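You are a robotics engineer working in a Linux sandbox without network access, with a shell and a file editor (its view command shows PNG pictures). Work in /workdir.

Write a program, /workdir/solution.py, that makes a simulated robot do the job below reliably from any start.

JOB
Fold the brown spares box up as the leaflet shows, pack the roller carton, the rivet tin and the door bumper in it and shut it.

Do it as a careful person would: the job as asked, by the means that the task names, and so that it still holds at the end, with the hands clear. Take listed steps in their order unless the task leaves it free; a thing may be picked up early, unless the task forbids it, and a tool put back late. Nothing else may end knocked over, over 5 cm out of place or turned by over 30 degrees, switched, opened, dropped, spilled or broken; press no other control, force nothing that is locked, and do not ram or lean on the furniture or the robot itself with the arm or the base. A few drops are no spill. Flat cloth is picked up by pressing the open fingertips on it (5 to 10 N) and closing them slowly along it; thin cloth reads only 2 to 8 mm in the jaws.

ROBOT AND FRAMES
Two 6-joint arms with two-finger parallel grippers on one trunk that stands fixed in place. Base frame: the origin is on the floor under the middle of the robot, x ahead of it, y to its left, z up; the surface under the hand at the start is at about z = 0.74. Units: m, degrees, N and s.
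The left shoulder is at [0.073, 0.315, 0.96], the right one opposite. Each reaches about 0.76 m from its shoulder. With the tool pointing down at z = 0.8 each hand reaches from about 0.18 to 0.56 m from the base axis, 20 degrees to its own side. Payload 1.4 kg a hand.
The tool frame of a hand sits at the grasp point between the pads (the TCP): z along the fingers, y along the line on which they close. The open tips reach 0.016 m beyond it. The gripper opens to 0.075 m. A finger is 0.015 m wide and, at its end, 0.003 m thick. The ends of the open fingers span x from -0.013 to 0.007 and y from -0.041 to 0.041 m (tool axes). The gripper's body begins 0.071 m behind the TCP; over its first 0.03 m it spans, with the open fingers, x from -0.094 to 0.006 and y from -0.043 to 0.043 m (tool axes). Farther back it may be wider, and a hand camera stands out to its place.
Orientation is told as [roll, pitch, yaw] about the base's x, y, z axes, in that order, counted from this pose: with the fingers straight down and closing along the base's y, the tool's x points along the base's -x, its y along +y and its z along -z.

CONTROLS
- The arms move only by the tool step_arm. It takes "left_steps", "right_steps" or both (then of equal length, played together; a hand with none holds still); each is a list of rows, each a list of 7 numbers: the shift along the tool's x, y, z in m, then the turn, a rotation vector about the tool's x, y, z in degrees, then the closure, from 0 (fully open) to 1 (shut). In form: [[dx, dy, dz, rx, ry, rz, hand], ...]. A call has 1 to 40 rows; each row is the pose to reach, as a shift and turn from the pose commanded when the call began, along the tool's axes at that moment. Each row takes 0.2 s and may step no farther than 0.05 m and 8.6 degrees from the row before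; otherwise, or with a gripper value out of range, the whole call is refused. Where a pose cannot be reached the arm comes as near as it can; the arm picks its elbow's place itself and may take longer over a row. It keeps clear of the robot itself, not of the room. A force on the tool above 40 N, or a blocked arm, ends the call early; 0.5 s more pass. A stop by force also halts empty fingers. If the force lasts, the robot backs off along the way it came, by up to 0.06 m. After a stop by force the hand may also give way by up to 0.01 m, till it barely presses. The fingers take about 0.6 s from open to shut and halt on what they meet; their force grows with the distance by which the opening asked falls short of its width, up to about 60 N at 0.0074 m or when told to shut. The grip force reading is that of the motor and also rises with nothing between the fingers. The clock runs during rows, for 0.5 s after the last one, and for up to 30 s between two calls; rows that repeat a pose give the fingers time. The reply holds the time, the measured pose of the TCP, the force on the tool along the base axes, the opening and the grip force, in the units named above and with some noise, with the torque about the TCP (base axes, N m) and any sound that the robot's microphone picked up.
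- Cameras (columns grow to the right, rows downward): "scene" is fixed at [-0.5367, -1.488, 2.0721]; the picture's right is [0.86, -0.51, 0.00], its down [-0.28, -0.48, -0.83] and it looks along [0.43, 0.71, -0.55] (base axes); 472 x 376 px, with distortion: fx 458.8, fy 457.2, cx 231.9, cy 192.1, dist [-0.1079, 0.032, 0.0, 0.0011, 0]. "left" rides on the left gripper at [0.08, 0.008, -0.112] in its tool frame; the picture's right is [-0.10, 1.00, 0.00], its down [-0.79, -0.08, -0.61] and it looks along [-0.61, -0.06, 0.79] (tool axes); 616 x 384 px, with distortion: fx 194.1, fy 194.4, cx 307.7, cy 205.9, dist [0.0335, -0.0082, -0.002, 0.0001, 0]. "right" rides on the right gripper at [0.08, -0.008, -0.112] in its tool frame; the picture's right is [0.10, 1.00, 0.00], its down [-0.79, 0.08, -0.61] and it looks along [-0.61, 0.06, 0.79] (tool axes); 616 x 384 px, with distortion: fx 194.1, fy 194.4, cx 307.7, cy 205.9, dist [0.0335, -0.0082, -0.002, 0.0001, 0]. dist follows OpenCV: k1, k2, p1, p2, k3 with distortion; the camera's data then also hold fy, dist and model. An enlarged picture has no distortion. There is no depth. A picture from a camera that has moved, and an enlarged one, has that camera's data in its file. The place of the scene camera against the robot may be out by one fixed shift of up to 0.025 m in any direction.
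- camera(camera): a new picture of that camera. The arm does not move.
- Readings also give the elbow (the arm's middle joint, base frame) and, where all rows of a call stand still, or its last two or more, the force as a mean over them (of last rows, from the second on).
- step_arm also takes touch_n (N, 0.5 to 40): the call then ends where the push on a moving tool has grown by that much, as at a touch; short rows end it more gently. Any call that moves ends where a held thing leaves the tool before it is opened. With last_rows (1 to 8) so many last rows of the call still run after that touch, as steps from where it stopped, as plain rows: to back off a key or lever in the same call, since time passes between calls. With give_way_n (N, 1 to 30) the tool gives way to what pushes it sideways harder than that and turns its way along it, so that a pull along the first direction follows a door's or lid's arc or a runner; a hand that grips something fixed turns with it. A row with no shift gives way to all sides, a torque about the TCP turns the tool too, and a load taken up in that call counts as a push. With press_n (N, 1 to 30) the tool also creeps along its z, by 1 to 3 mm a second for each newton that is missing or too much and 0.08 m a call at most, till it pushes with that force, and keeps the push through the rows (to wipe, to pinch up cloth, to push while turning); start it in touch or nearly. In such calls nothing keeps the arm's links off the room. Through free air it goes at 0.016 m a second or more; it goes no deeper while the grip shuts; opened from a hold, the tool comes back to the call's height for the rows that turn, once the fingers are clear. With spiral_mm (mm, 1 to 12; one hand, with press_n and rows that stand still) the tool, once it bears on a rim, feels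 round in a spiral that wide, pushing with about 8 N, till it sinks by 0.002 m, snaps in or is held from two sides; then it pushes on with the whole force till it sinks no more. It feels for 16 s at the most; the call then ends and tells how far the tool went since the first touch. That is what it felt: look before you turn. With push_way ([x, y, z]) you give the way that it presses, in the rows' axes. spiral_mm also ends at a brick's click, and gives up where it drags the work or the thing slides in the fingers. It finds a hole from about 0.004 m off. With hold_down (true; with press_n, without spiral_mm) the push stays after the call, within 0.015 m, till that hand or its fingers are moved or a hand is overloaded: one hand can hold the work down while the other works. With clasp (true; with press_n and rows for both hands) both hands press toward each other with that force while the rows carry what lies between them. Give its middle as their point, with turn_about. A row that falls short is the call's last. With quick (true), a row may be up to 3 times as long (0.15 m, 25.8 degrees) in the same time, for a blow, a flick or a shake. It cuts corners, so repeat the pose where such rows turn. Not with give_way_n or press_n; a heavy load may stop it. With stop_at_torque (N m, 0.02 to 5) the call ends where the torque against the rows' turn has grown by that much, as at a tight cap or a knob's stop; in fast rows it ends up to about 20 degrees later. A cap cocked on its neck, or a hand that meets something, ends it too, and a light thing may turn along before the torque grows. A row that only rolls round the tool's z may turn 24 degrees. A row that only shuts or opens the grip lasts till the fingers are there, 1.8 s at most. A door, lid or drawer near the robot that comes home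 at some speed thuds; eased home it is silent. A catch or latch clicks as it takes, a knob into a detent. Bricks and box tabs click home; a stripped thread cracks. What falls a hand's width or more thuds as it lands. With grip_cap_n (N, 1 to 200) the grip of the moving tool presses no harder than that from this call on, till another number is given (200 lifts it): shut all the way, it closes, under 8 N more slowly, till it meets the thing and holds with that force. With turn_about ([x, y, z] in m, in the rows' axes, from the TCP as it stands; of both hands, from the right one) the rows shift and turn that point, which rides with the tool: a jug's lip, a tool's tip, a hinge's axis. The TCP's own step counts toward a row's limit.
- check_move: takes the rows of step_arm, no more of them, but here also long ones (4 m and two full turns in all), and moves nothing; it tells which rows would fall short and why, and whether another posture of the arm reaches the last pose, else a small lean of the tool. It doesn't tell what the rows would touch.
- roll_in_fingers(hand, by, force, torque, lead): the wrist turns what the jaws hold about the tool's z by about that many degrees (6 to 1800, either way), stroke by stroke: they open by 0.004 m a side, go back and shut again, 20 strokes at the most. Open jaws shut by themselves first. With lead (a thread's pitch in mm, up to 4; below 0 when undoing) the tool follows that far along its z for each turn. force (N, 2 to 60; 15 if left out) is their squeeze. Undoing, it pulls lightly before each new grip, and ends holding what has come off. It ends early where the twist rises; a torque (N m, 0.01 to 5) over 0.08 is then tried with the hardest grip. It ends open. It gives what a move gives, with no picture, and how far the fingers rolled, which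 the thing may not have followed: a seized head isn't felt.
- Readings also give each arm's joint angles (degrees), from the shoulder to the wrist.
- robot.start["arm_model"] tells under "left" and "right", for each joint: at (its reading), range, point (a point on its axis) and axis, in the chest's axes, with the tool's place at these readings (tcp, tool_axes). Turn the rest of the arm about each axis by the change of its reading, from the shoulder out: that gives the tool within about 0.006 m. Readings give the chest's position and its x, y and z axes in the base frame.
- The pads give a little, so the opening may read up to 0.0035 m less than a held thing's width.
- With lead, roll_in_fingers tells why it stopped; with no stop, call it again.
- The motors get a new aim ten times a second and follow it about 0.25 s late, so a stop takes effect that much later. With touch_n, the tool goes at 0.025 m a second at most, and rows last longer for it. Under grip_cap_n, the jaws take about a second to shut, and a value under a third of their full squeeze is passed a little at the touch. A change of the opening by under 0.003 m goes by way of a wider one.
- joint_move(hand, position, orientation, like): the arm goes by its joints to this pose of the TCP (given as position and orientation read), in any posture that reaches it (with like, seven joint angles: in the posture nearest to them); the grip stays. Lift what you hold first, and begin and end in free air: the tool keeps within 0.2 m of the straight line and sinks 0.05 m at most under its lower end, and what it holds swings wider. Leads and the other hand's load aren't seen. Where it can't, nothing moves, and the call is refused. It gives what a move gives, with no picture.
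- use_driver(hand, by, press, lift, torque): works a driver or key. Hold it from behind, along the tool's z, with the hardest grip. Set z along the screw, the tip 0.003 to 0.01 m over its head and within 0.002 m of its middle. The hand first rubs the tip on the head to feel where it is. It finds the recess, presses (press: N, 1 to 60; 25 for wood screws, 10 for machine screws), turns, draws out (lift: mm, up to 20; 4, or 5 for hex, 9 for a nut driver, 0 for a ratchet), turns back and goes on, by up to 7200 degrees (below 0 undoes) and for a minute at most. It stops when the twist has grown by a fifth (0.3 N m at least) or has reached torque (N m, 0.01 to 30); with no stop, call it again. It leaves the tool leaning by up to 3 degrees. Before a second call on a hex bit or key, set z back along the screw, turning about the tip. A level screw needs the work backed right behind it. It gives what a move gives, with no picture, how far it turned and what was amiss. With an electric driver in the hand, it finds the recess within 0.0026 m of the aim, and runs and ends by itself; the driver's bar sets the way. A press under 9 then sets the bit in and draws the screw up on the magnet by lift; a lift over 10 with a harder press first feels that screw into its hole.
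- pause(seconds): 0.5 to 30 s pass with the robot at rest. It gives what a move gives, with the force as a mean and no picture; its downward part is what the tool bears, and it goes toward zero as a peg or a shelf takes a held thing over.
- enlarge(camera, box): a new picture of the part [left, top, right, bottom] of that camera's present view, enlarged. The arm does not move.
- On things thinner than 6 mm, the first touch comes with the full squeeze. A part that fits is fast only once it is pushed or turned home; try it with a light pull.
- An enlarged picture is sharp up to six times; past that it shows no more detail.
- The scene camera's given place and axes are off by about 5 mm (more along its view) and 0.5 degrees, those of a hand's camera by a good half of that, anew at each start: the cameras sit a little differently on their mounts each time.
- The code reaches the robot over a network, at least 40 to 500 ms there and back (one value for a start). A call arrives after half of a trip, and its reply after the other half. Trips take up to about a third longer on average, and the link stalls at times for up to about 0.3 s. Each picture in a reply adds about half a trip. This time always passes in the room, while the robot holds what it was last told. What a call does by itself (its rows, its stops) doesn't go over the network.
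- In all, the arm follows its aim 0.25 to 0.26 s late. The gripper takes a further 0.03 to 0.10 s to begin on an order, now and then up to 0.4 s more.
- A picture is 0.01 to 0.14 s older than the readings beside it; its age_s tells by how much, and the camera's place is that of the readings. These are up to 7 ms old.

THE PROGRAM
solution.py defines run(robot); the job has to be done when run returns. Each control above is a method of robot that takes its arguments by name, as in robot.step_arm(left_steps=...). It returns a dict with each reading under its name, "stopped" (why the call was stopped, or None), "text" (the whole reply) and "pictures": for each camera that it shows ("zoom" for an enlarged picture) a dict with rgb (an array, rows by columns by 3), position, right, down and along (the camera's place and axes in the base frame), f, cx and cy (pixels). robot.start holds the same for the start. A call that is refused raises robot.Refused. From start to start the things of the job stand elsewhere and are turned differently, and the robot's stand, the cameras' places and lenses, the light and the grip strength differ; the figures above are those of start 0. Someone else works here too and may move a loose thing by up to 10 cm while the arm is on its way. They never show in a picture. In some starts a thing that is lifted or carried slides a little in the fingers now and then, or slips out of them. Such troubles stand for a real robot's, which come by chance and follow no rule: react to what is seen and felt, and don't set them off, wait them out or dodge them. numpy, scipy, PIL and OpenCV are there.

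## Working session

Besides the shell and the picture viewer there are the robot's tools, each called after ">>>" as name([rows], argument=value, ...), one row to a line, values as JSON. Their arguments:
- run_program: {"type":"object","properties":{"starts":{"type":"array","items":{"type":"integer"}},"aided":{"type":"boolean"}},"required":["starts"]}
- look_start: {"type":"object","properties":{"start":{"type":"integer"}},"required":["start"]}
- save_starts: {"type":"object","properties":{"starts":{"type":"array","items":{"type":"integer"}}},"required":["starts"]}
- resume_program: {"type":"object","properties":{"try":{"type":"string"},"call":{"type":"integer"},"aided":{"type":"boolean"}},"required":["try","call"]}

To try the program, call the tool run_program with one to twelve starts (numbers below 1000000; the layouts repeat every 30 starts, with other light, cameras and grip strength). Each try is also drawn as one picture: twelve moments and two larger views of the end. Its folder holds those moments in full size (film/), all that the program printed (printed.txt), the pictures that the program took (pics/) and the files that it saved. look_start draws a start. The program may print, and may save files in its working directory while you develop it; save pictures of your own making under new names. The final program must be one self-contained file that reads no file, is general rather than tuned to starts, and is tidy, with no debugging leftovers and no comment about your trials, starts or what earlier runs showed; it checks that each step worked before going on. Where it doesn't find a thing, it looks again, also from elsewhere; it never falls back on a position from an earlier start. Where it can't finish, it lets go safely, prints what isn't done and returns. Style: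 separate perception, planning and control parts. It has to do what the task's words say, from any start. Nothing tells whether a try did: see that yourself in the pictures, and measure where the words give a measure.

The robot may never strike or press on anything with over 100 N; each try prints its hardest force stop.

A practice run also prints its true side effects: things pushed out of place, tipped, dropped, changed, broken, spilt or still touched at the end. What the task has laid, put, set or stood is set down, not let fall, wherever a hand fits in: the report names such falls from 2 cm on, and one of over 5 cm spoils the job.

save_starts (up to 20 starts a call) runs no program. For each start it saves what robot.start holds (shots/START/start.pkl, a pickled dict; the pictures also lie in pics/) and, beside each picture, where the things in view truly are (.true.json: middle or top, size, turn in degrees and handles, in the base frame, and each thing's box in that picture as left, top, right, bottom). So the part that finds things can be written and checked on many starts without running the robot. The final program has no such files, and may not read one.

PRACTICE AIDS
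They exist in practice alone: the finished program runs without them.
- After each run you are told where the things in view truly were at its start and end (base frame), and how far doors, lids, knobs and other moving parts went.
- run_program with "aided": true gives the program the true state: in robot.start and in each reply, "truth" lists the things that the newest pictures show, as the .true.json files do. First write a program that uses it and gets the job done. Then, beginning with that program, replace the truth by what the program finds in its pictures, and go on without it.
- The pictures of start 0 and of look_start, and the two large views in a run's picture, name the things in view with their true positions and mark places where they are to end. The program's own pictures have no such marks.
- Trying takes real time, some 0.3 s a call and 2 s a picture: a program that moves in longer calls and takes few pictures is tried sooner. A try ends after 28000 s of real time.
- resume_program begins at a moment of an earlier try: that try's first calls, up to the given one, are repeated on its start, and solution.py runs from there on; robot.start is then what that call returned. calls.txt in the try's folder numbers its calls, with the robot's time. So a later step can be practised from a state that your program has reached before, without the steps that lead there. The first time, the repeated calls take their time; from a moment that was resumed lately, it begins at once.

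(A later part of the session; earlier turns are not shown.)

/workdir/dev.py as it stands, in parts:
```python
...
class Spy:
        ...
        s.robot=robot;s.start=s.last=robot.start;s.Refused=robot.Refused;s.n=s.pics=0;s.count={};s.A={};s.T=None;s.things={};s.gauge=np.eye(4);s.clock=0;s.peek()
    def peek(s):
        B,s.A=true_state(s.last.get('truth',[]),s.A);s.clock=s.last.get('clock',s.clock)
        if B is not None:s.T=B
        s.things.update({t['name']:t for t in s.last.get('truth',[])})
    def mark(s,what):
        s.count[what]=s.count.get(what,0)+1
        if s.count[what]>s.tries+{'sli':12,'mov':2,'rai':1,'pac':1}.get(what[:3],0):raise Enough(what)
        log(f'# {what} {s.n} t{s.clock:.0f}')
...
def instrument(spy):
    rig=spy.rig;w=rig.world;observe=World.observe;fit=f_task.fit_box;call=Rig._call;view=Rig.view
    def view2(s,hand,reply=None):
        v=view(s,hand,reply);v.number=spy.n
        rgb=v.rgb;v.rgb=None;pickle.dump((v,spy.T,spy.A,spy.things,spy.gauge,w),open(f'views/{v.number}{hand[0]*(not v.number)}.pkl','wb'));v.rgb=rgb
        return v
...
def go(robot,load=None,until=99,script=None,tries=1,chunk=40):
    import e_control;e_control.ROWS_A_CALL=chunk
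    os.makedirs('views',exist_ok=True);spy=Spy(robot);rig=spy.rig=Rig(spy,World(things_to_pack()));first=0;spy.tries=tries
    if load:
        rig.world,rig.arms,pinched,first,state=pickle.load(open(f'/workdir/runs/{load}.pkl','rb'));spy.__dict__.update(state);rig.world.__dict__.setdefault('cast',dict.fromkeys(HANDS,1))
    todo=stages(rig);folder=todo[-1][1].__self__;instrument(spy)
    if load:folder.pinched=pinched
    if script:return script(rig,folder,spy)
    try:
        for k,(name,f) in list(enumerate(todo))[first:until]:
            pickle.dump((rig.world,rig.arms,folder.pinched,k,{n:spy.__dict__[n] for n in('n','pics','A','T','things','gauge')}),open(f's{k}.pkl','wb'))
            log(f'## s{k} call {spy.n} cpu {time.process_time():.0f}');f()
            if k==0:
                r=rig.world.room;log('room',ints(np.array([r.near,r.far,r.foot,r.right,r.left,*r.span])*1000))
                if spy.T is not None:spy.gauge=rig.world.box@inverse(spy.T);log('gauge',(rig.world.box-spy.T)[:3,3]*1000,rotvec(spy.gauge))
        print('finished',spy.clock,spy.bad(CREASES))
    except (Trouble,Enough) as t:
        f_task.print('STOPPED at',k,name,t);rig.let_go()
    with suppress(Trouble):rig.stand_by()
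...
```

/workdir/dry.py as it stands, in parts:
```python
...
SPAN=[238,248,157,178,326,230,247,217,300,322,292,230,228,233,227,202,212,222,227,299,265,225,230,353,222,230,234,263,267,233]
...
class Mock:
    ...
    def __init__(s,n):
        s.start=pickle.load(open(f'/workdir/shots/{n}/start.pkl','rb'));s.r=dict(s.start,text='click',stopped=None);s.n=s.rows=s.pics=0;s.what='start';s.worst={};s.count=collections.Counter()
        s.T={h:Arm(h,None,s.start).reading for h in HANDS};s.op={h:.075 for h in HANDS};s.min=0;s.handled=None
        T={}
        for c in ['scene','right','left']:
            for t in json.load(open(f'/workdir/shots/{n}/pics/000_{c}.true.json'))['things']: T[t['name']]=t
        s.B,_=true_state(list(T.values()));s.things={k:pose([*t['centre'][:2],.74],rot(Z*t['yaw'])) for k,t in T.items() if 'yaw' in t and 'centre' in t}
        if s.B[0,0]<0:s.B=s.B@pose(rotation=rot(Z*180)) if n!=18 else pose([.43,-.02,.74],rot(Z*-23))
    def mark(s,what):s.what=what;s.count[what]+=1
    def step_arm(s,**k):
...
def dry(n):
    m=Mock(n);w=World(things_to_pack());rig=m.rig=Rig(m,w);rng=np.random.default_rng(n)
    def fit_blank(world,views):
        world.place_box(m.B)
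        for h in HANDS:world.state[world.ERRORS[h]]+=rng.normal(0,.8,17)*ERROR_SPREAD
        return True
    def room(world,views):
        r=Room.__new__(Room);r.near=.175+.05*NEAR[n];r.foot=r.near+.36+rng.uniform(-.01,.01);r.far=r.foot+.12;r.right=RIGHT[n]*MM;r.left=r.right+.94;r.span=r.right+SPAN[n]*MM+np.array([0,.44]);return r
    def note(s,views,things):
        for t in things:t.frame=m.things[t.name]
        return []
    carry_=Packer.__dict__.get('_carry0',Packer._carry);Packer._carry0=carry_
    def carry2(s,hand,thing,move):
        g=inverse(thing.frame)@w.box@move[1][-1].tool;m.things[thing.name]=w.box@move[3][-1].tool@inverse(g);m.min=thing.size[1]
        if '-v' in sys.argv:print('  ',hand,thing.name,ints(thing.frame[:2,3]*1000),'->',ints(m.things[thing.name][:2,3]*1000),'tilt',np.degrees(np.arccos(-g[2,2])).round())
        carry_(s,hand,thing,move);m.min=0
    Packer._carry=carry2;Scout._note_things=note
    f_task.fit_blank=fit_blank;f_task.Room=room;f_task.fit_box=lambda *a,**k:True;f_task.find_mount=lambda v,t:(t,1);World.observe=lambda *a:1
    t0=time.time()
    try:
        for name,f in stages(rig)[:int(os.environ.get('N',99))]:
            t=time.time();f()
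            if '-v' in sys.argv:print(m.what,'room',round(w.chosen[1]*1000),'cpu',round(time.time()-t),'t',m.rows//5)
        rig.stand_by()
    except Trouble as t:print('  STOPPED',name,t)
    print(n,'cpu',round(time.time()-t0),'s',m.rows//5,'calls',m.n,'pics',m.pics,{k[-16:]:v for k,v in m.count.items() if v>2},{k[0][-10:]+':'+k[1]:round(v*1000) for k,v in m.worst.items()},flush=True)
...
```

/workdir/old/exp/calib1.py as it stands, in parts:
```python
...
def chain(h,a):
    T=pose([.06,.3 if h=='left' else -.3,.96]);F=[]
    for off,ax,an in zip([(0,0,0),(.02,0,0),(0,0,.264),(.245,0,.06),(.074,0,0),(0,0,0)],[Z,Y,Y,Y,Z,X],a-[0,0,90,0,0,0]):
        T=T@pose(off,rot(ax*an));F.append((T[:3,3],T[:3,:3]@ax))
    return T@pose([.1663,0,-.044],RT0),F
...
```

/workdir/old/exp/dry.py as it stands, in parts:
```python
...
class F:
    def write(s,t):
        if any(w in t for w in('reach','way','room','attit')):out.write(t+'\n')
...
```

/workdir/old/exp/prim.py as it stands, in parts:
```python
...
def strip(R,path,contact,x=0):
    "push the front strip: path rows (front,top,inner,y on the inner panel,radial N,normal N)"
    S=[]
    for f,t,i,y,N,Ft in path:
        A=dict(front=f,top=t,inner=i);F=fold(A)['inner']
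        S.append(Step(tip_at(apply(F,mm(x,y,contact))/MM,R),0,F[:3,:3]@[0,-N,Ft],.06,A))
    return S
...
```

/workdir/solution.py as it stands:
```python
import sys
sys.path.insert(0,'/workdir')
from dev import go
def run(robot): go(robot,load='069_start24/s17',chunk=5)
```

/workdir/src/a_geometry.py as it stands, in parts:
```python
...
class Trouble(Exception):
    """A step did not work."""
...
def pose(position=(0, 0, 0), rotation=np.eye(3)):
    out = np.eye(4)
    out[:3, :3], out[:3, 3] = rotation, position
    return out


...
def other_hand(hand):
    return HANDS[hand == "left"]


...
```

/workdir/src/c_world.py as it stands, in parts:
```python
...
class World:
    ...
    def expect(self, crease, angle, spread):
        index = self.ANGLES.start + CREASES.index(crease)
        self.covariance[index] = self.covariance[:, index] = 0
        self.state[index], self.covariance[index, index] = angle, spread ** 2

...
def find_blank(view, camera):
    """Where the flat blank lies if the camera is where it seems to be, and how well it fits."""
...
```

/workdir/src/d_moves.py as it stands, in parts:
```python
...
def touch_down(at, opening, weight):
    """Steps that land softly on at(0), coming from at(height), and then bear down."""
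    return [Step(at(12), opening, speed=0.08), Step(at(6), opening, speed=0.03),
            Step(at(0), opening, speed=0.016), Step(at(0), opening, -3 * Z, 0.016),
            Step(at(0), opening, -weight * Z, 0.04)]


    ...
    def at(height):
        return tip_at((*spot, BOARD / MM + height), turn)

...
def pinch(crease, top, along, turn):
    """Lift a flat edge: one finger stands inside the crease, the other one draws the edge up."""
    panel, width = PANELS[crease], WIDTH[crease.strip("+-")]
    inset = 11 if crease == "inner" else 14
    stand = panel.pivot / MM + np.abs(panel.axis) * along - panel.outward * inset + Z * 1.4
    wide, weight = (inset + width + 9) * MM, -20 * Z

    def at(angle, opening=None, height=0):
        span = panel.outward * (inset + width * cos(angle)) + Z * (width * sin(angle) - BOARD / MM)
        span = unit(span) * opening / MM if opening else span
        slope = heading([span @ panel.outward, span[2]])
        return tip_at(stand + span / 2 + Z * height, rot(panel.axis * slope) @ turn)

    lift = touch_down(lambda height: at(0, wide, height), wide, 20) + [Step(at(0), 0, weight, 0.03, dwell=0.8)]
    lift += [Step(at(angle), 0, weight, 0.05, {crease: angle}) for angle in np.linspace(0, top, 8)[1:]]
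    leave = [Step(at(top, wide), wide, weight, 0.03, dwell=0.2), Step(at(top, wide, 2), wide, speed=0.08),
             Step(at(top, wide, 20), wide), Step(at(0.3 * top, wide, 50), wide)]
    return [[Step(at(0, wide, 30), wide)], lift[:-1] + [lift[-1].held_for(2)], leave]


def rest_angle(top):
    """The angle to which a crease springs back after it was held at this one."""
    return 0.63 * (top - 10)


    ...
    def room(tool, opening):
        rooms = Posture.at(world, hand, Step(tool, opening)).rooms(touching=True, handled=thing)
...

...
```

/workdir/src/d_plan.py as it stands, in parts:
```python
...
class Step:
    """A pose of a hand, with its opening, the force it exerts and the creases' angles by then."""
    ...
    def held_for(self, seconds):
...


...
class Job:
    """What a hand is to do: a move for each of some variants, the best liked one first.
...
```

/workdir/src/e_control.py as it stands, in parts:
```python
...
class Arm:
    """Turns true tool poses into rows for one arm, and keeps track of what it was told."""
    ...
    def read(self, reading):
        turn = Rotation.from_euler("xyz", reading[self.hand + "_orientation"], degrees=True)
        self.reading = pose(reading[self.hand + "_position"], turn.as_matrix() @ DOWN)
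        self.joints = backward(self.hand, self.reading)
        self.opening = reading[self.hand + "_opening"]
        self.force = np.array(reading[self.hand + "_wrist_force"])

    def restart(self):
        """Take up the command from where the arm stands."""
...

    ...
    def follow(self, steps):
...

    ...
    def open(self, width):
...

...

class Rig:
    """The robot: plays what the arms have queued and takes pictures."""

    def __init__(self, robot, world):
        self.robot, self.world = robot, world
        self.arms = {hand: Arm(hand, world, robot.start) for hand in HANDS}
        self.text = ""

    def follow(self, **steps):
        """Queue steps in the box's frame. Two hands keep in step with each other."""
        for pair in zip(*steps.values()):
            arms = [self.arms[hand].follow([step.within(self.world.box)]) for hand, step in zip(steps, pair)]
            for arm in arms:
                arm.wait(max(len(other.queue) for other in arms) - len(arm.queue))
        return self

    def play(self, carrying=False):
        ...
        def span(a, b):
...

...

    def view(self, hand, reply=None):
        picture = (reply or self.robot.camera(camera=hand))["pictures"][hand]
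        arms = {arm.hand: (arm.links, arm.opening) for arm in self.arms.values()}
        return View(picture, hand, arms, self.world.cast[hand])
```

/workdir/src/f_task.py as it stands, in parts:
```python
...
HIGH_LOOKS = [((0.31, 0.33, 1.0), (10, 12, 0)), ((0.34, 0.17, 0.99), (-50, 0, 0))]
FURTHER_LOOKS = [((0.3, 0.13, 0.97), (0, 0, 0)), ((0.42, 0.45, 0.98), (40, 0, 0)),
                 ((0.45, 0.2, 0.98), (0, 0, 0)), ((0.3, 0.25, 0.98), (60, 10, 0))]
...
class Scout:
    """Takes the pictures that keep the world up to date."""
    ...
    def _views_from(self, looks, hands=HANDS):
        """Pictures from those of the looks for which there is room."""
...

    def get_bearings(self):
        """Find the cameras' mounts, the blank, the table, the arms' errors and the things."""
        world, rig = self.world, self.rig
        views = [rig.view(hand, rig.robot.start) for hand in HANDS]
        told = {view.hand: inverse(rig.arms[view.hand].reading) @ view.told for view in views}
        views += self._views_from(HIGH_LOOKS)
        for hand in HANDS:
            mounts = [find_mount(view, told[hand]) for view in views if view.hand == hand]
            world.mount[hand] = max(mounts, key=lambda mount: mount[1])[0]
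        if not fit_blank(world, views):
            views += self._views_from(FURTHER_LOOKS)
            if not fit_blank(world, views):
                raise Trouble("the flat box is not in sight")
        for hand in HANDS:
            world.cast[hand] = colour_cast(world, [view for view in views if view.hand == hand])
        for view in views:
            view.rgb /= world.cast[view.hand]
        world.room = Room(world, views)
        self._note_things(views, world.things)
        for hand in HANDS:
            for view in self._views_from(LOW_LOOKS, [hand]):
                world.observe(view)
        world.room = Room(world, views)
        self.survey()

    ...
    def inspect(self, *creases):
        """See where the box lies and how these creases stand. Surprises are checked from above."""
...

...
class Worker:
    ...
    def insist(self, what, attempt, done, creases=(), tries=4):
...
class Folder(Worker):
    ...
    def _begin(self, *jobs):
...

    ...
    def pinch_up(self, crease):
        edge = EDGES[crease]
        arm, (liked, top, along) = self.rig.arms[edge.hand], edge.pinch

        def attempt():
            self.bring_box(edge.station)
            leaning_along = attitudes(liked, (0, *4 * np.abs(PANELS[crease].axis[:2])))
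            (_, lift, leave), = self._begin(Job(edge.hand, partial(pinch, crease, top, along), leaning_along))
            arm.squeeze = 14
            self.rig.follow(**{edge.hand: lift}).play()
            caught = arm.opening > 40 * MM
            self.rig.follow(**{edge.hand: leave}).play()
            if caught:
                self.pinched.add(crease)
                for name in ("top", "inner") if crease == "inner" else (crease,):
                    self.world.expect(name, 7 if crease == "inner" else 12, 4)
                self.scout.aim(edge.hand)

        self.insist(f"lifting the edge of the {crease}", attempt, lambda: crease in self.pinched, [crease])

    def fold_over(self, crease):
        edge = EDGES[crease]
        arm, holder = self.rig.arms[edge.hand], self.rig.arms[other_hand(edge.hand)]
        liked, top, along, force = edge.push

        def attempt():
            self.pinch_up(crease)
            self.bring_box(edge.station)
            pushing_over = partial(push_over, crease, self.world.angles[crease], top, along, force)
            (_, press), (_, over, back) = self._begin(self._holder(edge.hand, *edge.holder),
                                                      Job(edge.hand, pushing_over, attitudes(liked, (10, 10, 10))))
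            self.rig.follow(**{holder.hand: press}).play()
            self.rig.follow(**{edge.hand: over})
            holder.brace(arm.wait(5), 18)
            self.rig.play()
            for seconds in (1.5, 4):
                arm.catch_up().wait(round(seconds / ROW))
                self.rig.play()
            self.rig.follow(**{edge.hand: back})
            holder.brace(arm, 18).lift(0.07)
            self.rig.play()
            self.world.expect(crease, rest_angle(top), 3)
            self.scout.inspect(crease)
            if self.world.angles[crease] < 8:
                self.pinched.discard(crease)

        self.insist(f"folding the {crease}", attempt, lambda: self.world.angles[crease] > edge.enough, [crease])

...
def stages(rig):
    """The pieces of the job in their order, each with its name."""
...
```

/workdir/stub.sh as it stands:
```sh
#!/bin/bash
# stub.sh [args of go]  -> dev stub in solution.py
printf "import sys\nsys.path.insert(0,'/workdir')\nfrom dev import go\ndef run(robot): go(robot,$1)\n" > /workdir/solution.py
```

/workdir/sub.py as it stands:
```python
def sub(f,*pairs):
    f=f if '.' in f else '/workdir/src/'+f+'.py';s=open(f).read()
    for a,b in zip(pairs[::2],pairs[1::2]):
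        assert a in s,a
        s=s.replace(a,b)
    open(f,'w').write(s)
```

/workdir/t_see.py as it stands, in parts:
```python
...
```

```bash
cd /workdir && python - <<'E'
from sub import sub
sub('e_control','''class Rig:
    """The robot: plays what the arms have queued and takes pictures."""

    def __init__(self, robot, world):
        self.robot, self.world = robot, world
        self.arms = {hand: Arm(hand, world, robot.start) for hand in HANDS}
        self.text = ""
''','''class Mirror:
    """The robot with left and right exchanged, in its controls, its readings and its pictures."""

    FLIP = np.array([1, -1, 1])

    def __init__(self, robot):
        self.robot, self.Refused = robot, robot.Refused
        self.start = self._readings(robot.pause(seconds=0.5))

    def _readings(self, reply):
        signs = {"_position": self.FLIP, "_orientation": -self.FLIP, "_opening": 1}
        return {**reply, **{other_hand(hand) + key: np.multiply(reply[hand + key], sign)
                            for hand in HANDS for key, sign in signs.items()}}

    def step_arm(self, **arguments):
        signs = [*self.FLIP, *-self.FLIP, 1]
        steps = {other_hand(hand) + "_steps": np.multiply(arguments.pop(hand + "_steps"), signs).tolist()
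                 for hand in HANDS if hand + "_steps" in arguments}
        return self._readings(self.robot.step_arm(**steps, **arguments))

    def joint_move(self, hand, position, orientation):
        return self._readings(self.robot.joint_move(hand=other_hand(hand), position=(self.FLIP * position).tolist(),
                                                    orientation=(-self.FLIP * orientation).tolist()))

    def camera(self, camera):
        real = self.robot.camera(camera=other_hand(camera))["pictures"][other_hand(camera)]
        rgb = np.asarray(real["rgb"])[:, ::-1]
        picture = {**real, **{key: self.FLIP * real[key] for key in ("position", "down", "along")},
                   "right": -self.FLIP * real["right"], "rgb": rgb, "cx": rgb.shape[1] - 1 - real["cx"],
                   "dist": np.multiply(real["dist"], [1, 1, 1, -1, 1])}
        return {"pictures": {camera: picture}}


class Rig:
    """The robot: plays what the arms have queued and takes pictures."""

    def __init__(self, robot, world):
        self.robot, self.world = robot, world
        self.arms = {hand: Arm(hand, world, robot.start) for hand in HANDS}
        self.text = ""

    def use_mirror(self):
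        """From now on work in the mirror image of the room."""
        flip = pose(rotation=np.diag(Mirror.FLIP))
        told = {other_hand(hand): flip @ arm.told @ flip for hand, arm in self.arms.items()}
        self.robot = Mirror(self.robot)
        for hand, arm in self.arms.items():
            arm.read(self.robot.start)
            arm.restart()
            arm.told = told[hand]
''','''        self.force = np.array(reading[self.hand + "_wrist_force"])
''','','''    def view(self, hand, reply=None):
        picture = (reply or self.robot.camera(camera=hand))["pictures"][hand]''','''    def view(self, hand):
        picture = self.robot.camera(camera=hand)["pictures"][hand]''')
sub('f_task','''        views = [rig.view(hand, rig.robot.start) for hand in HANDS]
''','''        if self._lid_is_to_the_left():
            rig.use_mirror()
        views = [rig.view(hand) for hand in HANDS]
''','''    def get_bearings(self):''','''    def _lid_is_to_the_left(self):
        """All moves are laid out for a box with its lid to the right."""
        for view in itertools.chain(map(self.rig.view, HANDS), self._views_from(HIGH_LOOKS + FURTHER_LOOKS)):
            fit, blank = find_blank(view, view.told)
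            if fit > 0.5:
                return blank[1, 1] < 0
        raise Trouble("the flat box is not in sight")

    def get_bearings(self):''')
s=open('src/d_moves.py').read()
a=s.index('    lift = touch_down(lambda height: at(0, wide'); b=s.index('def rest_angle')
s=s[:a]+'''    catch = touch_down(lambda height: at(0, wide, height), wide, 20) + [Step(at(0), 0, weight, 0.03, dwell=1)]
    lift = [Step(at(angle), 0, weight, 0.05, {crease: angle}) for angle in np.linspace(0, top, 8)[1:]]
    leave = [Step(at(top, wide), wide, weight, 0.03, dwell=0.2), Step(at(top, wide, 2), wide, speed=0.08),
             Step(at(top, wide, 20), wide), Step(at(0.3 * top, wide, 50), wide)]
    return [[Step(at(0, wide, 30), wide)], catch, lift[:-1] + [lift[-1].held_for(0.6)], leave]


'''+s[b:]
open('src/d_moves.py','w').write(s)
s=open('src/f_task.py').read()
a=s.index('            (_, lift, leave), = self._begin'); b=s.index('    def fold_over')
s=s[:a]+'''            (_, catch, lift, leave), = self._begin(Job(edge.hand, partial(pinch, crease, top, along), leaning_along))
            arm.squeeze = next(squeezes)
            self.rig.follow(**{edge.hand: catch}).play()
            self.rig.follow(**{edge.hand: lift}).play()
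            held = arm.opening > 40 * MM
            self.rig.follow(**{edge.hand: leave}).play()
            self.world.expect(crease, 11 if held else 5, 4)
            self.scout.inspect()
            if held:
                self.pinched.add(crease)

        self.insist(f"lifting the edge of the {crease}", attempt, lambda: crease in self.pinched, [crease], 6)

'''+s[b:]
s=s.replace('''self.rig.arms[edge.hand], edge.pinch
''','''self.rig.arms[edge.hand], edge.pinch
        squeezes = itertools.cycle((14, 18, 12))
''')
open('src/f_task.py','w').write(s)
s=open('dev.py').read()
s=s.replace('''    def view2(s,hand,reply=None):
        v=view(s,hand,reply)''','''    def mirror(robot):
        m=Mirror(robot.robot);robot.robot=m;robot.flipped=True;robot.start=robot.last=m.start;robot.n+=1;robot.things={};robot.T=None;robot.peek();return robot
    sys.modules['e_control'].Mirror=mirror;mirror.FLIP=Mirror.FLIP
    def view2(s,hand):
        v=view(s,hand)''')
s=s.replace('''    def peek(s):
''','''    flipped=False
    def peek(s):
        if s.flipped:s.last=dict(s.last,truth=[{**t,**{k:np.multiply(t[k],[1,-1,1]) for k in('pivot','centre') if k in t},'yaw':-t.get('yaw',0),'name':t['name'].replace('left','@').replace('right','left').replace('@','right')} for t in s.last.get('truth',[])])
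''')
s=s.replace("for n in('n','pics','A','T','things','gauge')}","for n in('n','pics','A','T','things','gauge','flipped') if n in spy.__dict__}")
s=s.replace("    todo=stages(rig);","    if spy.flipped:spy.robot=Mirror(robot);spy.n+=1\n    todo=stages(rig);")
s=s.replace("{'sli':12,","{'sli':12,'lif':3,")
open('dev.py','w').write(s)
s=open('dry.py').read()
s=s.replace('''        if s.B[0,0]<0:s.B=s.B@pose(rotation=rot(Z*180)) if n!=18 else pose([.43,-.02,.74],rot(Z*-23))
''','''        if n==18:F=np.diag([1,-1,1,1.]);s.B=pose([s.B[0,3],-s.B[1,3],.74],rot(Z*23));s.things={k:F@t@F for k,t in s.things.items()}
        elif s.B[0,0]<0:s.B=s.B@pose(rotation=rot(Z*180))
''').replace("r.span=r.right+SPAN[n]*MM+np.array([0,.44]);return r","r.span=r.right+SPAN[n]*MM+np.array([0,.44])\n        if n==18:r.right,r.left,r.span=-r.left,-r.right,-r.span[::-1]\n        return r").replace("f_task.Room=room;","f_task.Room=room;f_task.colour_cast=lambda *a:1;Scout._lid_is_to_the_left=lambda s:False;")
open('dry.py','w').write(s)
E
cat > build.py <<'E'
"""concatenates src/ into one self-contained file: python build.py [out]"""
import re,sys
HEAD='''"""Folds the brown spares box, packs three things in it and shuts it.

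Parts, in this order: geometry and models, perception, planning, control, and the task itself.
"""

import itertools
import re
from contextlib import suppress
from functools import partial

import cv2
import numpy as np
from scipy.optimize import least_squares
from scipy.spatial.distance import cdist
from scipy.spatial.transform import Rotation
'''
parts=[]
for n in 'a_geometry b_arm c_vision c_world c_things d_plan d_moves e_control f_task'.split():
    out=[]
    for l in open(f'/workdir/src/{n}.py'):
        if '# build: drop' in l:continue
        if re.match(r'(import|from) ',l):assert l in HEAD,l;continue
        out.append(l)
    parts.append(''.join(out).strip('\n'))
text=HEAD+'\n'+'\n\n\n'.join(parts)+'\n';compile(text,'solution.py','exec')
open(sys.argv[1] if sys.argv[1:] else '/workdir/solution.py','w').write(text);print(text.count('\n'),'lines')
E
python build.py /tmp/s.py; grep -n "\.force" src/*.py; python -m pyflakes /tmp/s.py 2>&1 | head; nproc; (python dry.py 18 & python dry.py 5 & python dry.py 23 & wait)
```

```text
2395 lines
python3.13: No module named pyflakes
2
locking the front wall: the finger slipped on the wall
locking the front wall: the finger slipped on the wall
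locking the front wall: the finger slipped on the wall
locking the front wall: the finger slipped on the wall
  STOPPED lock the front wall locking the front wall did not work
5 cpu 36 s 394 calls 170 pics 99 {'sliding the box': 3, 'g the front wall': 4} {}
locking the front wall: the finger slipped on the wall
locking the front wall: the finger slipped on the wall
locking the front wall: the finger slipped on the wall
locking the front wall: the finger slipped on the wall
  STOPPED lock the front wall locking the front wall did not work
18 cpu 45 s 427 calls 180 pics 103 {'sliding the box': 3, 'g the front wall': 4} {}
locking the front wall: the finger slipped on the wall
locking the front wall: the finger slipped on the wall
locking the front wall: the finger slipped on the wall
locking the front wall: the finger slipped on the wall
  STOPPED lock the front wall locking the front wall did not work
23 cpu 48 s 406 calls 175 pics 101 {'sliding the box': 3, 'g the front wall': 4} {}
```

```bash
cd /workdir && sed -i 's/f_task.Room=room;/f_task.Room=room;Arm.lag=np.zeros(3);/' dry.py && (python dry.py 18 & python dry.py 5 & wait)
./stub.sh "tries=2"
```

```text
5 cpu 31 s 608 calls 243 pics 134 {'sliding the box': 5} {}
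18 cpu 40 s 646 calls 255 pics 138 {'sliding the box': 5} {}
```

>>> run_program(starts=[1,3,5,6,12,18,19,23,25,27], aided=true)

```text
start 1: the program ran to its end; ended at 902 s after 337 calls; force stops 0; side effects: none; picture: runs/072_start1/film.png
truly, at the start (base frame, m): brown spares box middle [0.411, -0.002, 0.741], turned 161.0 degrees; roller carton middle [0.349, 0.299, 0.751], turned -126.0 degrees; brown spares box inside top [0.411, -0.004, 0.743], turned 161.0 degrees; rivet tin middle [0.454, 0.375, 0.75], turned 134.0 degrees; door bumper middle [0.462, -0.346, 0.75], turned -88.0 degrees; brown spares box right front ear middle [0.333, 0.133, 0.741], turned to -0.0 degrees (shut 90.0, open 0.0); brown spares box inner wall middle [0.464, 0.152, 0.741], turned to -0.0 degrees (shut 90.0, open 0.0); brown spares box wall top middle [0.455, 0.124, 0.741], turned to -0.0 degrees (shut 90.0, open 0.0); brown spares box front wall middle [0.445, 0.096, 0.741], turned to -0.0 degrees (shut 90.0, open 0.0); brown spares box right side middle [0.299, 0.037, 0.741], turned to -0.0 degrees (shut 90.0, open 0.0); brown spares box right back ear middle [0.266, -0.06, 0.741], turned to 0.0 degrees (shut 90.0, open 0.0); brown spares box right lid wing middle [0.243, -0.16, 0.741], turned to 0.0 degrees (shut 90.0, open 0.0); brown spares box back wall middle [0.377, -0.1, 0.741], turned to -0.0 degrees (shut 90.0, open 0.0); brown spares box lid middle [0.345, -0.192, 0.741], turned to -0.0 degrees (shut 90.0, open 0.0); brown spares box left front ear middle [0.556, 0.056, 0.741], turned to -0.0 degrees (shut 90.0, open 0.0); brown spares box lid flap middle [0.315, -0.281, 0.741], turned to 0.0 degrees (shut 90.0, open 0.0)
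truly, at the end (base frame, m): brown spares box middle [0.369, 0.082, 0.742], turned -179.0 degrees; roller carton middle [0.349, 0.299, 0.751], turned -126.0 degrees; brown spares box inside top [0.369, 0.08, 0.743], turned -179.0 degrees; rivet tin middle [0.454, 0.375, 0.75], turned 134.0 degrees; door bumper middle [0.381, 0.454, 0.75], turned -178.0 degrees; brown spares box wall top middle [0.368, 0.155, 0.795], turned to 80.5 degrees (shut 90.0, open 0.0); brown spares box lid flap middle [0.375, -0.213, 0.742], turned to 0.3 degrees (shut 90.0, open 0.0); brown spares box front wall middle [0.368, 0.158, 0.768], turned to 89.5 degrees (shut 90.0, open 0.0); brown spares box right front ear middle [0.305, 0.154, 0.769], turned to 89.6 degrees (shut 90.0, open 0.0); brown spares box inner wall middle [0.368, 0.151, 0.77], turned to 98.6 degrees (shut 90.0, open 0.0); brown spares box right lid wing middle [0.283, -0.125, 0.761], turned to 81.1 degrees (shut 90.0, open 0.0); brown spares box lid middle [0.373, -0.12, 0.741], turned to 0.1 degrees (shut 90.0, open 0.0); brown spares box left lid wing middle [0.459, -0.121, 0.762], turned to 93.6 degrees (shut 90.0, open 0.0); brown spares box right side middle [0.277, 0.08, 0.768], turned to 88.7 degrees (shut 90.0, open 0.0); brown spares box left side middle [0.461, 0.083, 0.768], turned to 88.7 degrees (shut 90.0, open 0.0); brown spares box right back ear middle [0.308, 0.006, 0.769], turned to 87.4 degrees (shut 90.0, open 0.0)
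truly, parts that move: brown spares box right front ear turns from 90 (shut) to 0 (open) degrees: -0 at the start, -1.8 to 134.2 on the way, 89.6 at the end; brown spares box inner wall turns from 90 (shut) to 0 (open) degrees: -0 at the start, -0 to 107.9 on the way, 98.6 at the end; brown spares box wall top turns from 90 (shut) to 0 (open) degrees: -0 at the start, -0 to 97 on the way, 80.5 at the end; brown spares box front wall turns from 90 (shut) to 0 (open) degrees: -0 at the start, -0.2 to 95.1 on the way, 89.5 at the end; brown spares box right side turns from 90 (shut) to 0 (open) degrees: -0 at the start, -0 to 135.3 on the way, 88.7 at the end; brown spares box right back ear turns from 90 (shut) to 0 (open) degrees: 0 at the start, -1.8 to 151.2 on the way, 87.4 at the end; brown spares box right lid wing turns from 90 (shut) to 0 (open) degrees: 0 at the start, 0 to 137.5 on the way, 81.1 at the end; brown spares box back wall turns from 90 (shut) to 0 (open) degrees: -0 at the start, -1.6 to 0.2 on the way, -0.1 at the end
moving the door bumper aside: the door bumper is not where it was
STOPPED at 11 fold the lid's wings and flap folding the wing-

start 3: the program ran to its end; ended at 820 s after 335 calls; force stops 1, the hardest at 40 N; side effects: none; picture: runs/072_start3/film.png
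truly, at the start (base frame, m): brown spares box middle [0.413, 0.033, 0.741], turned 161.0 degrees; roller carton middle [0.375, 0.374, 0.751], turned -55.0 degrees; brown spares box inside top [0.412, 0.032, 0.743], turned 161.0 degrees; rivet tin middle [0.466, 0.381, 0.75], turned -113.0 degrees; door bumper middle [0.359, -0.356, 0.75], turned -88.0 degrees; brown spares box right back ear middle [0.268, -0.026, 0.741], turned to 0.0 degrees (shut 90.0, open 0.0); brown spares box right lid wing middle [0.245, -0.126, 0.741], turned to 0.0 degrees (shut 90.0, open 0.0); brown spares box right front ear middle [0.334, 0.168, 0.741], turned to -0.0 degrees (shut 90.0, open 0.0); brown spares box back wall middle [0.379, -0.065, 0.741], turned to -0.0 degrees (shut 90.0, open 0.0); brown spares box lid middle [0.348, -0.157, 0.741], turned to -0.0 degrees (shut 90.0, open 0.0); brown spares box right side middle [0.301, 0.071, 0.741], turned to 0.0 degrees (shut 90.0, open 0.0); brown spares box inner wall middle [0.465, 0.187, 0.741], turned to -0.0 degrees (shut 90.0, open 0.0); brown spares box wall top middle [0.456, 0.159, 0.741], turned to -0.0 degrees (shut 90.0, open 0.0); brown spares box lid flap middle [0.317, -0.246, 0.741], turned to 0.0 degrees (shut 90.0, open 0.0); brown spares box front wall middle [0.446, 0.131, 0.741], turned to -0.0 degrees (shut 90.0, open 0.0); brown spares box left lid wing middle [0.448, -0.195, 0.741], turned to 0.0 degrees (shut 90.0, open 0.0)
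truly, at the end (base frame, m): brown spares box middle [0.384, 0.075, 0.742], turned 180.0 degrees; roller carton middle [0.375, 0.374, 0.751], turned -55.0 degrees; brown spares box inside top [0.384, 0.074, 0.743], turned 180.0 degrees; rivet tin middle [0.466, 0.381, 0.75], turned -113.0 degrees; door bumper middle [0.448, 0.28, 0.75], turned -1.0 degrees; brown spares box wall top middle [0.385, 0.149, 0.795], turned to 80.8 degrees (shut 90.0, open 0.0); brown spares box lid flap middle [0.384, -0.219, 0.742], turned to 0.5 degrees (shut 90.0, open 0.0); brown spares box front wall middle [0.385, 0.152, 0.768], turned to 89.5 degrees (shut 90.0, open 0.0); brown spares box inner wall middle [0.385, 0.145, 0.769], turned to 98.3 degrees (shut 90.0, open 0.0); brown spares box right lid wing middle [0.277, -0.129, 0.744], turned to 8.1 degrees (shut 90.0, open 0.0); brown spares box lid middle [0.384, -0.126, 0.741], turned to 0.1 degrees (shut 90.0, open 0.0); brown spares box left lid wing middle [0.47, -0.129, 0.762], turned to 93.3 degrees (shut 90.0, open 0.0); brown spares box right side middle [0.292, 0.076, 0.768], turned to 88.7 degrees (shut 90.0, open 0.0); brown spares box left side middle [0.477, 0.075, 0.768], turned to 88.7 degrees (shut 90.0, open 0.0); brown spares box back wall middle [0.384, -0.028, 0.742], turned to -0.1 degrees (shut 90.0, open 0.0); brown spares box right back ear middle [0.322, 0.001, 0.769], turned to 87.1 degrees (shut 90.0, open 0.0)
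truly, parts that move: brown spares box right back ear turns from 90 (shut) to 0 (open) degrees: 0 at the start, -0.1 to 151.2 on the way, 87.1 at the end; brown spares box right lid wing turns from 90 (shut) to 0 (open) degrees: 0 at the start, 0 to 28.4 on the way, 8.1 at the end; brown spares box right front ear turns from 90 (shut) to 0 (open) degrees: -0 at the start, -0 to 134.2 on the way, 89.6 at the end; brown spares box back wall turns from 90 (shut) to 0 (open) degrees: -0 at the start, -1.1 to 0.2 on the way, -0.1 at the end; brown spares box lid turns from 90 (shut) to 0 (open) degrees: -0 at the start, -0.2 to 0.9 on the way, 0.1 at the end; brown spares box right side turns from 90 (shut) to 0 (open) degrees: 0 at the start, 0 to 132 on the way, 88.7 at the end; brown spares box inner wall turns from 90 (shut) to 0 (open) degrees: -0 at the start, -0 to 105.1 on the way, 98.3 at the end; brown spares box wall top turns from 90 (shut) to 0 (open) degrees: -0 at the start, -0 to 97.4 on the way, 80.8 at the end
lifting the edge of the side-: a move was cut short (stopped in row 19 (left hand): the force on the tool passed its limit at 40 N (the readings are from after the stop); the commanded pose is now the measured one)
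   resumed after stopped in row 21 (left hand): the held thing left the tool; the commanded pose is now the measured one
STOPPED at 11 fold the lid's wings and flap folding the wing-

start 5: the program ran to its end; ended at 1166 s after 443 calls; force stops 0; side effects: none; picture: runs/072_start5/film.png
truly, at the start (base frame, m): brown spares box middle [0.453, -0.031, 0.741], turned 141.0 degrees; roller carton middle [0.523, 0.22, 0.751], turned -154.0 degrees; brown spares box inside top [0.452, -0.032, 0.743], turned 141.0 degrees; rivet tin middle [0.48, 0.319, 0.75], turned -148.0 degrees; door bumper middle [0.533, -0.345, 0.75], turned 108.0 degrees; brown spares box lid middle [0.326, -0.186, 0.741], turned to -0.0 degrees (shut 90.0, open 0.0); brown spares box right lid wing middle [0.241, -0.121, 0.741], turned to 0.0 degrees (shut 90.0, open 0.0); brown spares box back wall middle [0.388, -0.111, 0.741], turned to 0.0 degrees (shut 90.0, open 0.0); brown spares box right back ear middle [0.297, -0.035, 0.741], turned to 0.0 degrees (shut 90.0, open 0.0); brown spares box lid flap middle [0.266, -0.259, 0.741], turned to -0.0 degrees (shut 90.0, open 0.0); brown spares box left lid wing middle [0.406, -0.257, 0.741], turned to 0.0 degrees (shut 90.0, open 0.0); brown spares box left back ear middle [0.48, -0.185, 0.741], turned to 0.0 degrees (shut 90.0, open 0.0); brown spares box right side middle [0.362, 0.044, 0.741], turned to -0.0 degrees (shut 90.0, open 0.0); brown spares box left side middle [0.545, -0.106, 0.741], turned to -0.0 degrees (shut 90.0, open 0.0); grey care caddy middle [0.455, 0.591, 0.756], turned -90.0 degrees; brown spares box front wall middle [0.519, 0.049, 0.742], turned to -0.0 degrees (shut 90.0, open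 0.0)
truly, at the end (base frame, m): brown spares box wall top middle [0.381, 0.145, 0.795], turned to 80.9 degrees (shut 90.0, open 0.0); brown spares box front wall middle [0.381, 0.148, 0.768], turned to 89.5 degrees (shut 90.0, open 0.0); brown spares box inner wall middle [0.381, 0.141, 0.769], turned to 98.3 degrees (shut 90.0, open 0.0); brown spares box lid flap middle [0.381, 0.136, 0.767], turned to 85.5 degrees (shut 90.0, open 0.0); brown spares box lid middle [0.383, 0.064, 0.792], turned to 94.3 degrees (shut 90.0, open 0.0); brown spares box right side middle [0.291, 0.069, 0.768], turned to 89.6 degrees (shut 90.0, open 0.0); brown spares box right lid wing middle [0.295, 0.065, 0.772], turned to 88.0 degrees (shut 90.0, open 0.0); brown spares box left side middle [0.474, 0.074, 0.768], turned to 89.6 degrees (shut 90.0, open 0.0); brown spares box back wall middle [0.384, -0.006, 0.768], turned to 87.7 degrees (shut 90.0, open 0.0); grey care caddy middle [0.455, 0.591, 0.756], turned -90.0 degrees
truly, parts that move: brown spares box lid turns from 90 (shut) to 0 (open) degrees: -0 at the start, -0.2 to 94.3 on the way, 94.3 at the end; brown spares box right lid wing turns from 90 (shut) to 0 (open) degrees: 0 at the start, 0 to 147.8 on the way, 88 at the end; brown spares box back wall turns from 90 (shut) to 0 (open) degrees: 0 at the start, -0.7 to 90.5 on the way, 87.7 at the end; brown spares box right back ear turns from 90 (shut) to 0 (open) degrees: 0 at the start, -0.2 to 150.8 on the way, 89.5 at the end; brown spares box lid flap turns from 90 (shut) to 0 (open) degrees: -0 at the start, -0 to 112 on the way, 85.5 at the end; brown spares box left lid wing turns from 90 (shut) to 0 (open) degrees: 0 at the start, 0 to 153.6 on the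 way, 90 at the end; brown spares box left back ear turns from 90 (shut) to 0 (open) degrees: 0 at the start, -2.2 to 151.1 on the way, 89.5 at the end; brown spares box right side turns from 90 (shut) to 0 (open) degrees: -0 at the start, -0 to 133.1 on the way, 89.6 at the end
   resumed after stopped in row 21 (left hand): the held thing left the tool; the commanded pose is now the measured one
lifting the edge of the wing+: a move was cut short (stopped in row 10 (right hand): the arm was blocked (hand on something outside); the commanded pose is now the measured one)
shutting the lid: the flap is not behind the front wall
shutting the lid: the lid does not stand ajar
finished 1131.9 front=89/90 top=81/81 inner=94/98 back=94/88 lid=93/94 flap=78/86 side+=87/90 front ear+=84/90 back ear+=87/90 wing+=89/90 side-=88/90 front ear-=84/90 back ear-=85/90 wing-=87/88

start 6: the program ran to its end; ended at 365 s after 164 calls; force stops 0; side effects: none; picture: runs/072_start6/film.png
truly, at the start (base frame, m): brown spares box middle [0.34, 0.038, 0.741], turned -178.0 degrees; roller carton middle [0.311, 0.293, 0.751], turned 121.0 degrees; brown spares box inside top [0.34, 0.036, 0.743], turned -178.0 degrees; rivet tin middle [0.497, 0.269, 0.75], turned -47.0 degrees; door bumper middle [0.457, -0.359, 0.75], turned -63.0 degrees; brown spares box wall top middle [0.336, 0.171, 0.741], turned to -0.0 degrees (shut 90.0, open 0.0); brown spares box inner wall middle [0.335, 0.2, 0.741], turned to -0.0 degrees (shut 90.0, open 0.0); brown spares box back wall middle [0.344, -0.065, 0.741], turned to -0.0 degrees (shut 90.0, open 0.0); brown spares box front wall middle [0.337, 0.141, 0.741], turned to -0.0 degrees (shut 90.0, open 0.0); brown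 spares box lid middle [0.347, -0.163, 0.741], turned to 0.0 degrees (shut 90.0, open 0.0); brown spares box right back ear middle [0.226, -0.068, 0.741], turned to 0.0 degrees (shut 90.0, open 0.0); brown spares box right lid wing middle [0.24, -0.17, 0.741], turned to 0.0 degrees (shut 90.0, open 0.0); brown spares box left front ear middle [0.455, 0.144, 0.741], turned to -0.0 degrees (shut 90.0, open 0.0); brown spares box right front ear middle [0.219, 0.137, 0.741], turned to -0.0 degrees (shut 90.0, open 0.0); brown spares box left back ear middle [0.462, -0.061, 0.741], turned to 0.0 degrees (shut 90.0, open 0.0); brown spares box left lid wing middle [0.454, -0.163, 0.741], turned to 0.0 degrees (shut 90.0, open 0.0)
truly, at the end (base frame, m): brown spares box middle [0.39, -0.019, 0.741], turned 177.0 degrees; roller carton middle [0.311, 0.293, 0.751], turned 121.0 degrees; brown spares box inside top [0.39, -0.021, 0.743], turned 177.0 degrees; rivet tin middle [0.497, 0.269, 0.75], turned -47.0 degrees; door bumper middle [0.422, 0.352, 0.75], turned 89.0 degrees; brown spares box lid flap middle [0.373, -0.314, 0.742], turned to 0.1 degrees (shut 90.0, open 0.0); brown spares box lid middle [0.378, -0.22, 0.742], turned to -0.2 degrees (shut 90.0, open 0.0); brown spares box right lid wing middle [0.271, -0.217, 0.742], turned to 0.1 degrees (shut 90.0, open 0.0); brown spares box inner wall middle [0.4, 0.143, 0.746], turned to 7.1 degrees (shut 90.0, open 0.0); brown spares box left lid wing middle [0.485, -0.23, 0.742], turned to 0.1 degrees (shut 90.0, open 0.0); brown spares box right back ear middle [0.27, -0.115, 0.754], turned to 0.3 degrees (shut 90.0, open 0.0); brown spares box back wall middle [0.384, -0.122, 0.742], turned to 0.1 degrees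 (shut 90.0, open 0.0); brown spares box wall top middle [0.398, 0.114, 0.742], turned to 2.2 degrees (shut 90.0, open 0.0); brown spares box right front ear middle [0.282, 0.09, 0.754], turned to 0.0 degrees (shut 90.0, open 0.0); brown spares box left back ear middle [0.481, -0.127, 0.768], turned to -1.2 degrees (shut 90.0, open 0.0); brown spares box front wall middle [0.396, 0.084, 0.742], turned to 0.2 degrees (shut 90.0, open 0.0)
truly, parts that move: brown spares box wall top turns from 90 (shut) to 0 (open) degrees: -0 at the start, -0 to 12.3 on the way, 2.2 at the end; brown spares box inner wall turns from 90 (shut) to 0 (open) degrees: -0 at the start, -0 to 26.8 on the way, 7.1 at the end; brown spares box back wall turns from 90 (shut) to 0 (open) degrees: -0 at the start, -0.1 to 0.2 on the way, 0.1 at the end; brown spares box front wall turns from 90 (shut) to 0 (open) degrees: -0 at the start, -0.2 to 0.2 on the way, 0.2 at the end; brown spares box lid turns from 90 (shut) to 0 (open) degrees: 0 at the start, -0.2 to 0.1 on the way, -0.2 at the end; brown spares box right back ear turns from 90 (shut) to 0 (open) degrees: 0 at the start, 0 to 0.3 on the way, 0.3 at the end; brown spares box right lid wing turns from 90 (shut) to 0 (open) degrees: 0 at the start, 0 to 0.1 on the way, 0.1 at the end; brown spares box left front ear turns from 90 (shut) to 0 (open) degrees: -0 at the start, -4.5 to 0.1 on the way, -1.2 at the end
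STOPPED at 4 fold the sides folding the side-

start 12: the program ran to its end; ended at 1235 s after 410 calls; force stops 0; side effects: none; picture: runs/072_start12/film.png
truly, at the start (base frame, m): brown spares box middle [0.361, -0.073, 0.741], turned 170.0 degrees; roller carton middle [0.36, 0.181, 0.751], turned 108.0 degrees; brown spares box inside top [0.36, -0.075, 0.743], turned 170.0 degrees; rivet tin middle [0.487, 0.273, 0.75], turned -133.0 degrees; door bumper middle [0.521, -0.501, 0.75], turned 173.0 degrees; brown spares box right front ear middle [0.263, 0.049, 0.741], turned to -0.0 degrees (shut 90.0, open 0.0); brown spares box wall top middle [0.385, 0.058, 0.741], turned to -0.0 degrees (shut 90.0, open 0.0); brown spares box inner wall middle [0.39, 0.087, 0.741], turned to -0.0 degrees (shut 90.0, open 0.0); brown spares box front wall middle [0.379, 0.029, 0.741], turned to -0.0 degrees (shut 90.0, open 0.0); brown spares box back wall middle [0.342, -0.175, 0.741], turned to -0.0 degrees (shut 90.0, open 0.0); brown spares box right back ear middle [0.226, -0.153, 0.741], turned to 0.0 degrees (shut 90.0, open 0.0); brown spares box right side middle [0.244, -0.052, 0.741], turned to 0.0 degrees (shut 90.0, open 0.0); brown spares box lid middle [0.325, -0.271, 0.741], turned to 0.0 degrees (shut 90.0, open 0.0); brown spares box right lid wing middle [0.219, -0.255, 0.741], turned to 0.0 degrees (shut 90.0, open 0.0); brown spares box left front ear middle [0.495, 0.007, 0.741], turned to -0.0 degrees (shut 90.0, open 0.0); brown spares box left back ear middle [0.458, -0.195, 0.741], turned to 0.0 degrees (shut 90.0, open 0.0)
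truly, at the end (base frame, m): brown spares box middle [0.358, 0.08, 0.741], turned -179.0 degrees; roller carton middle [0.329, 0.099, 0.754], turned -179.0 degrees; brown spares box inside top [0.358, 0.078, 0.743], turned -179.0 degrees; rivet tin middle [0.403, 0.101, 0.753], turned 163.0 degrees; door bumper middle [0.359, 0.048, 0.753], turned -179.0 degrees; brown spares box lid flap middle [0.362, -0.177, 0.84], turned to 64.6 degrees (shut 90.0, open 0.0); brown spares box wall top middle [0.357, 0.154, 0.795], turned to 81.0 degrees (shut 90.0, open 0.0); brown spares box front wall middle [0.357, 0.157, 0.768], turned to 89.5 degrees (shut 90.0, open 0.0); brown spares box inner wall middle [0.357, 0.15, 0.769], turned to 98.1 degrees (shut 90.0, open 0.0); brown spares box right front ear middle [0.294, 0.152, 0.769], turned to 89.6 degrees (shut 90.0, open 0.0); brown spares box right lid wing middle [0.274, -0.108, 0.807], turned to 89.0 degrees (shut 90.0, open 0.0); brown spares box lid middle [0.361, -0.112, 0.788], turned to 8.0 degrees (shut 90.0, open 0.0); brown spares box left lid wing middle [0.447, -0.105, 0.807], turned to 93.2 degrees (shut 90.0, open 0.0); brown spares box right side middle [0.266, 0.079, 0.768], turned to 88.7 degrees (shut 90.0, open 0.0); brown spares box left side middle [0.45, 0.082, 0.768], turned to 88.7 degrees (shut 90.0, open 0.0); leaflet middle [0.616, -0.132, 0.885], turned -90.0 degrees
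truly, parts that move: brown spares box right front ear turns from 90 (shut) to 0 (open) degrees: -0 at the start, -0.1 to 134.9 on the way, 89.6 at the end; brown spares box wall top turns from 90 (shut) to 0 (open) degrees: -0 at the start, -0 to 96.9 on the way, 81 at the end; brown spares box inner wall turns from 90 (shut) to 0 (open) degrees: -0 at the start, -0 to 107.7 on the way, 98.1 at the end; brown spares box front wall turns from 90 (shut) to 0 (open) degrees: -0 at the start, -0.2 to 94.6 on the way, 89.5 at the end; brown spares box back wall turns from 90 (shut) to 0 (open) degrees: -0 at the start, -3.7 to 90.5 on the way, 17.2 at the end; brown spares box right back ear turns from 90 (shut) to 0 (open) degrees: 0 at the start, -0.2 to 151.6 on the way, 88.7 at the end; brown spares box right side turns from 90 (shut) to 0 (open) degrees: 0 at the start, 0 to 133.6 on the way, 88.7 at the end; brown spares box lid turns from 90 (shut) to 0 (open) degrees: 0 at the start, -0.4 to 28.6 on the way, 8 at the end
   resumed after stopped in row 22 (left hand): the held thing left the tool; the commanded pose is now the measured one
packing the rivet tin: a move was cut short (stopped in row 10 (left hand): the held thing left the tool; the commanded pose is now the measured one)
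shutting the lid: the box is not as it was
STOPPED at 17 shut the box the box cannot be made out

start 18: the program ran to its end; ended at 757 s after 329 calls; force stops 0; side effects: none; picture: runs/072_start18/film.png
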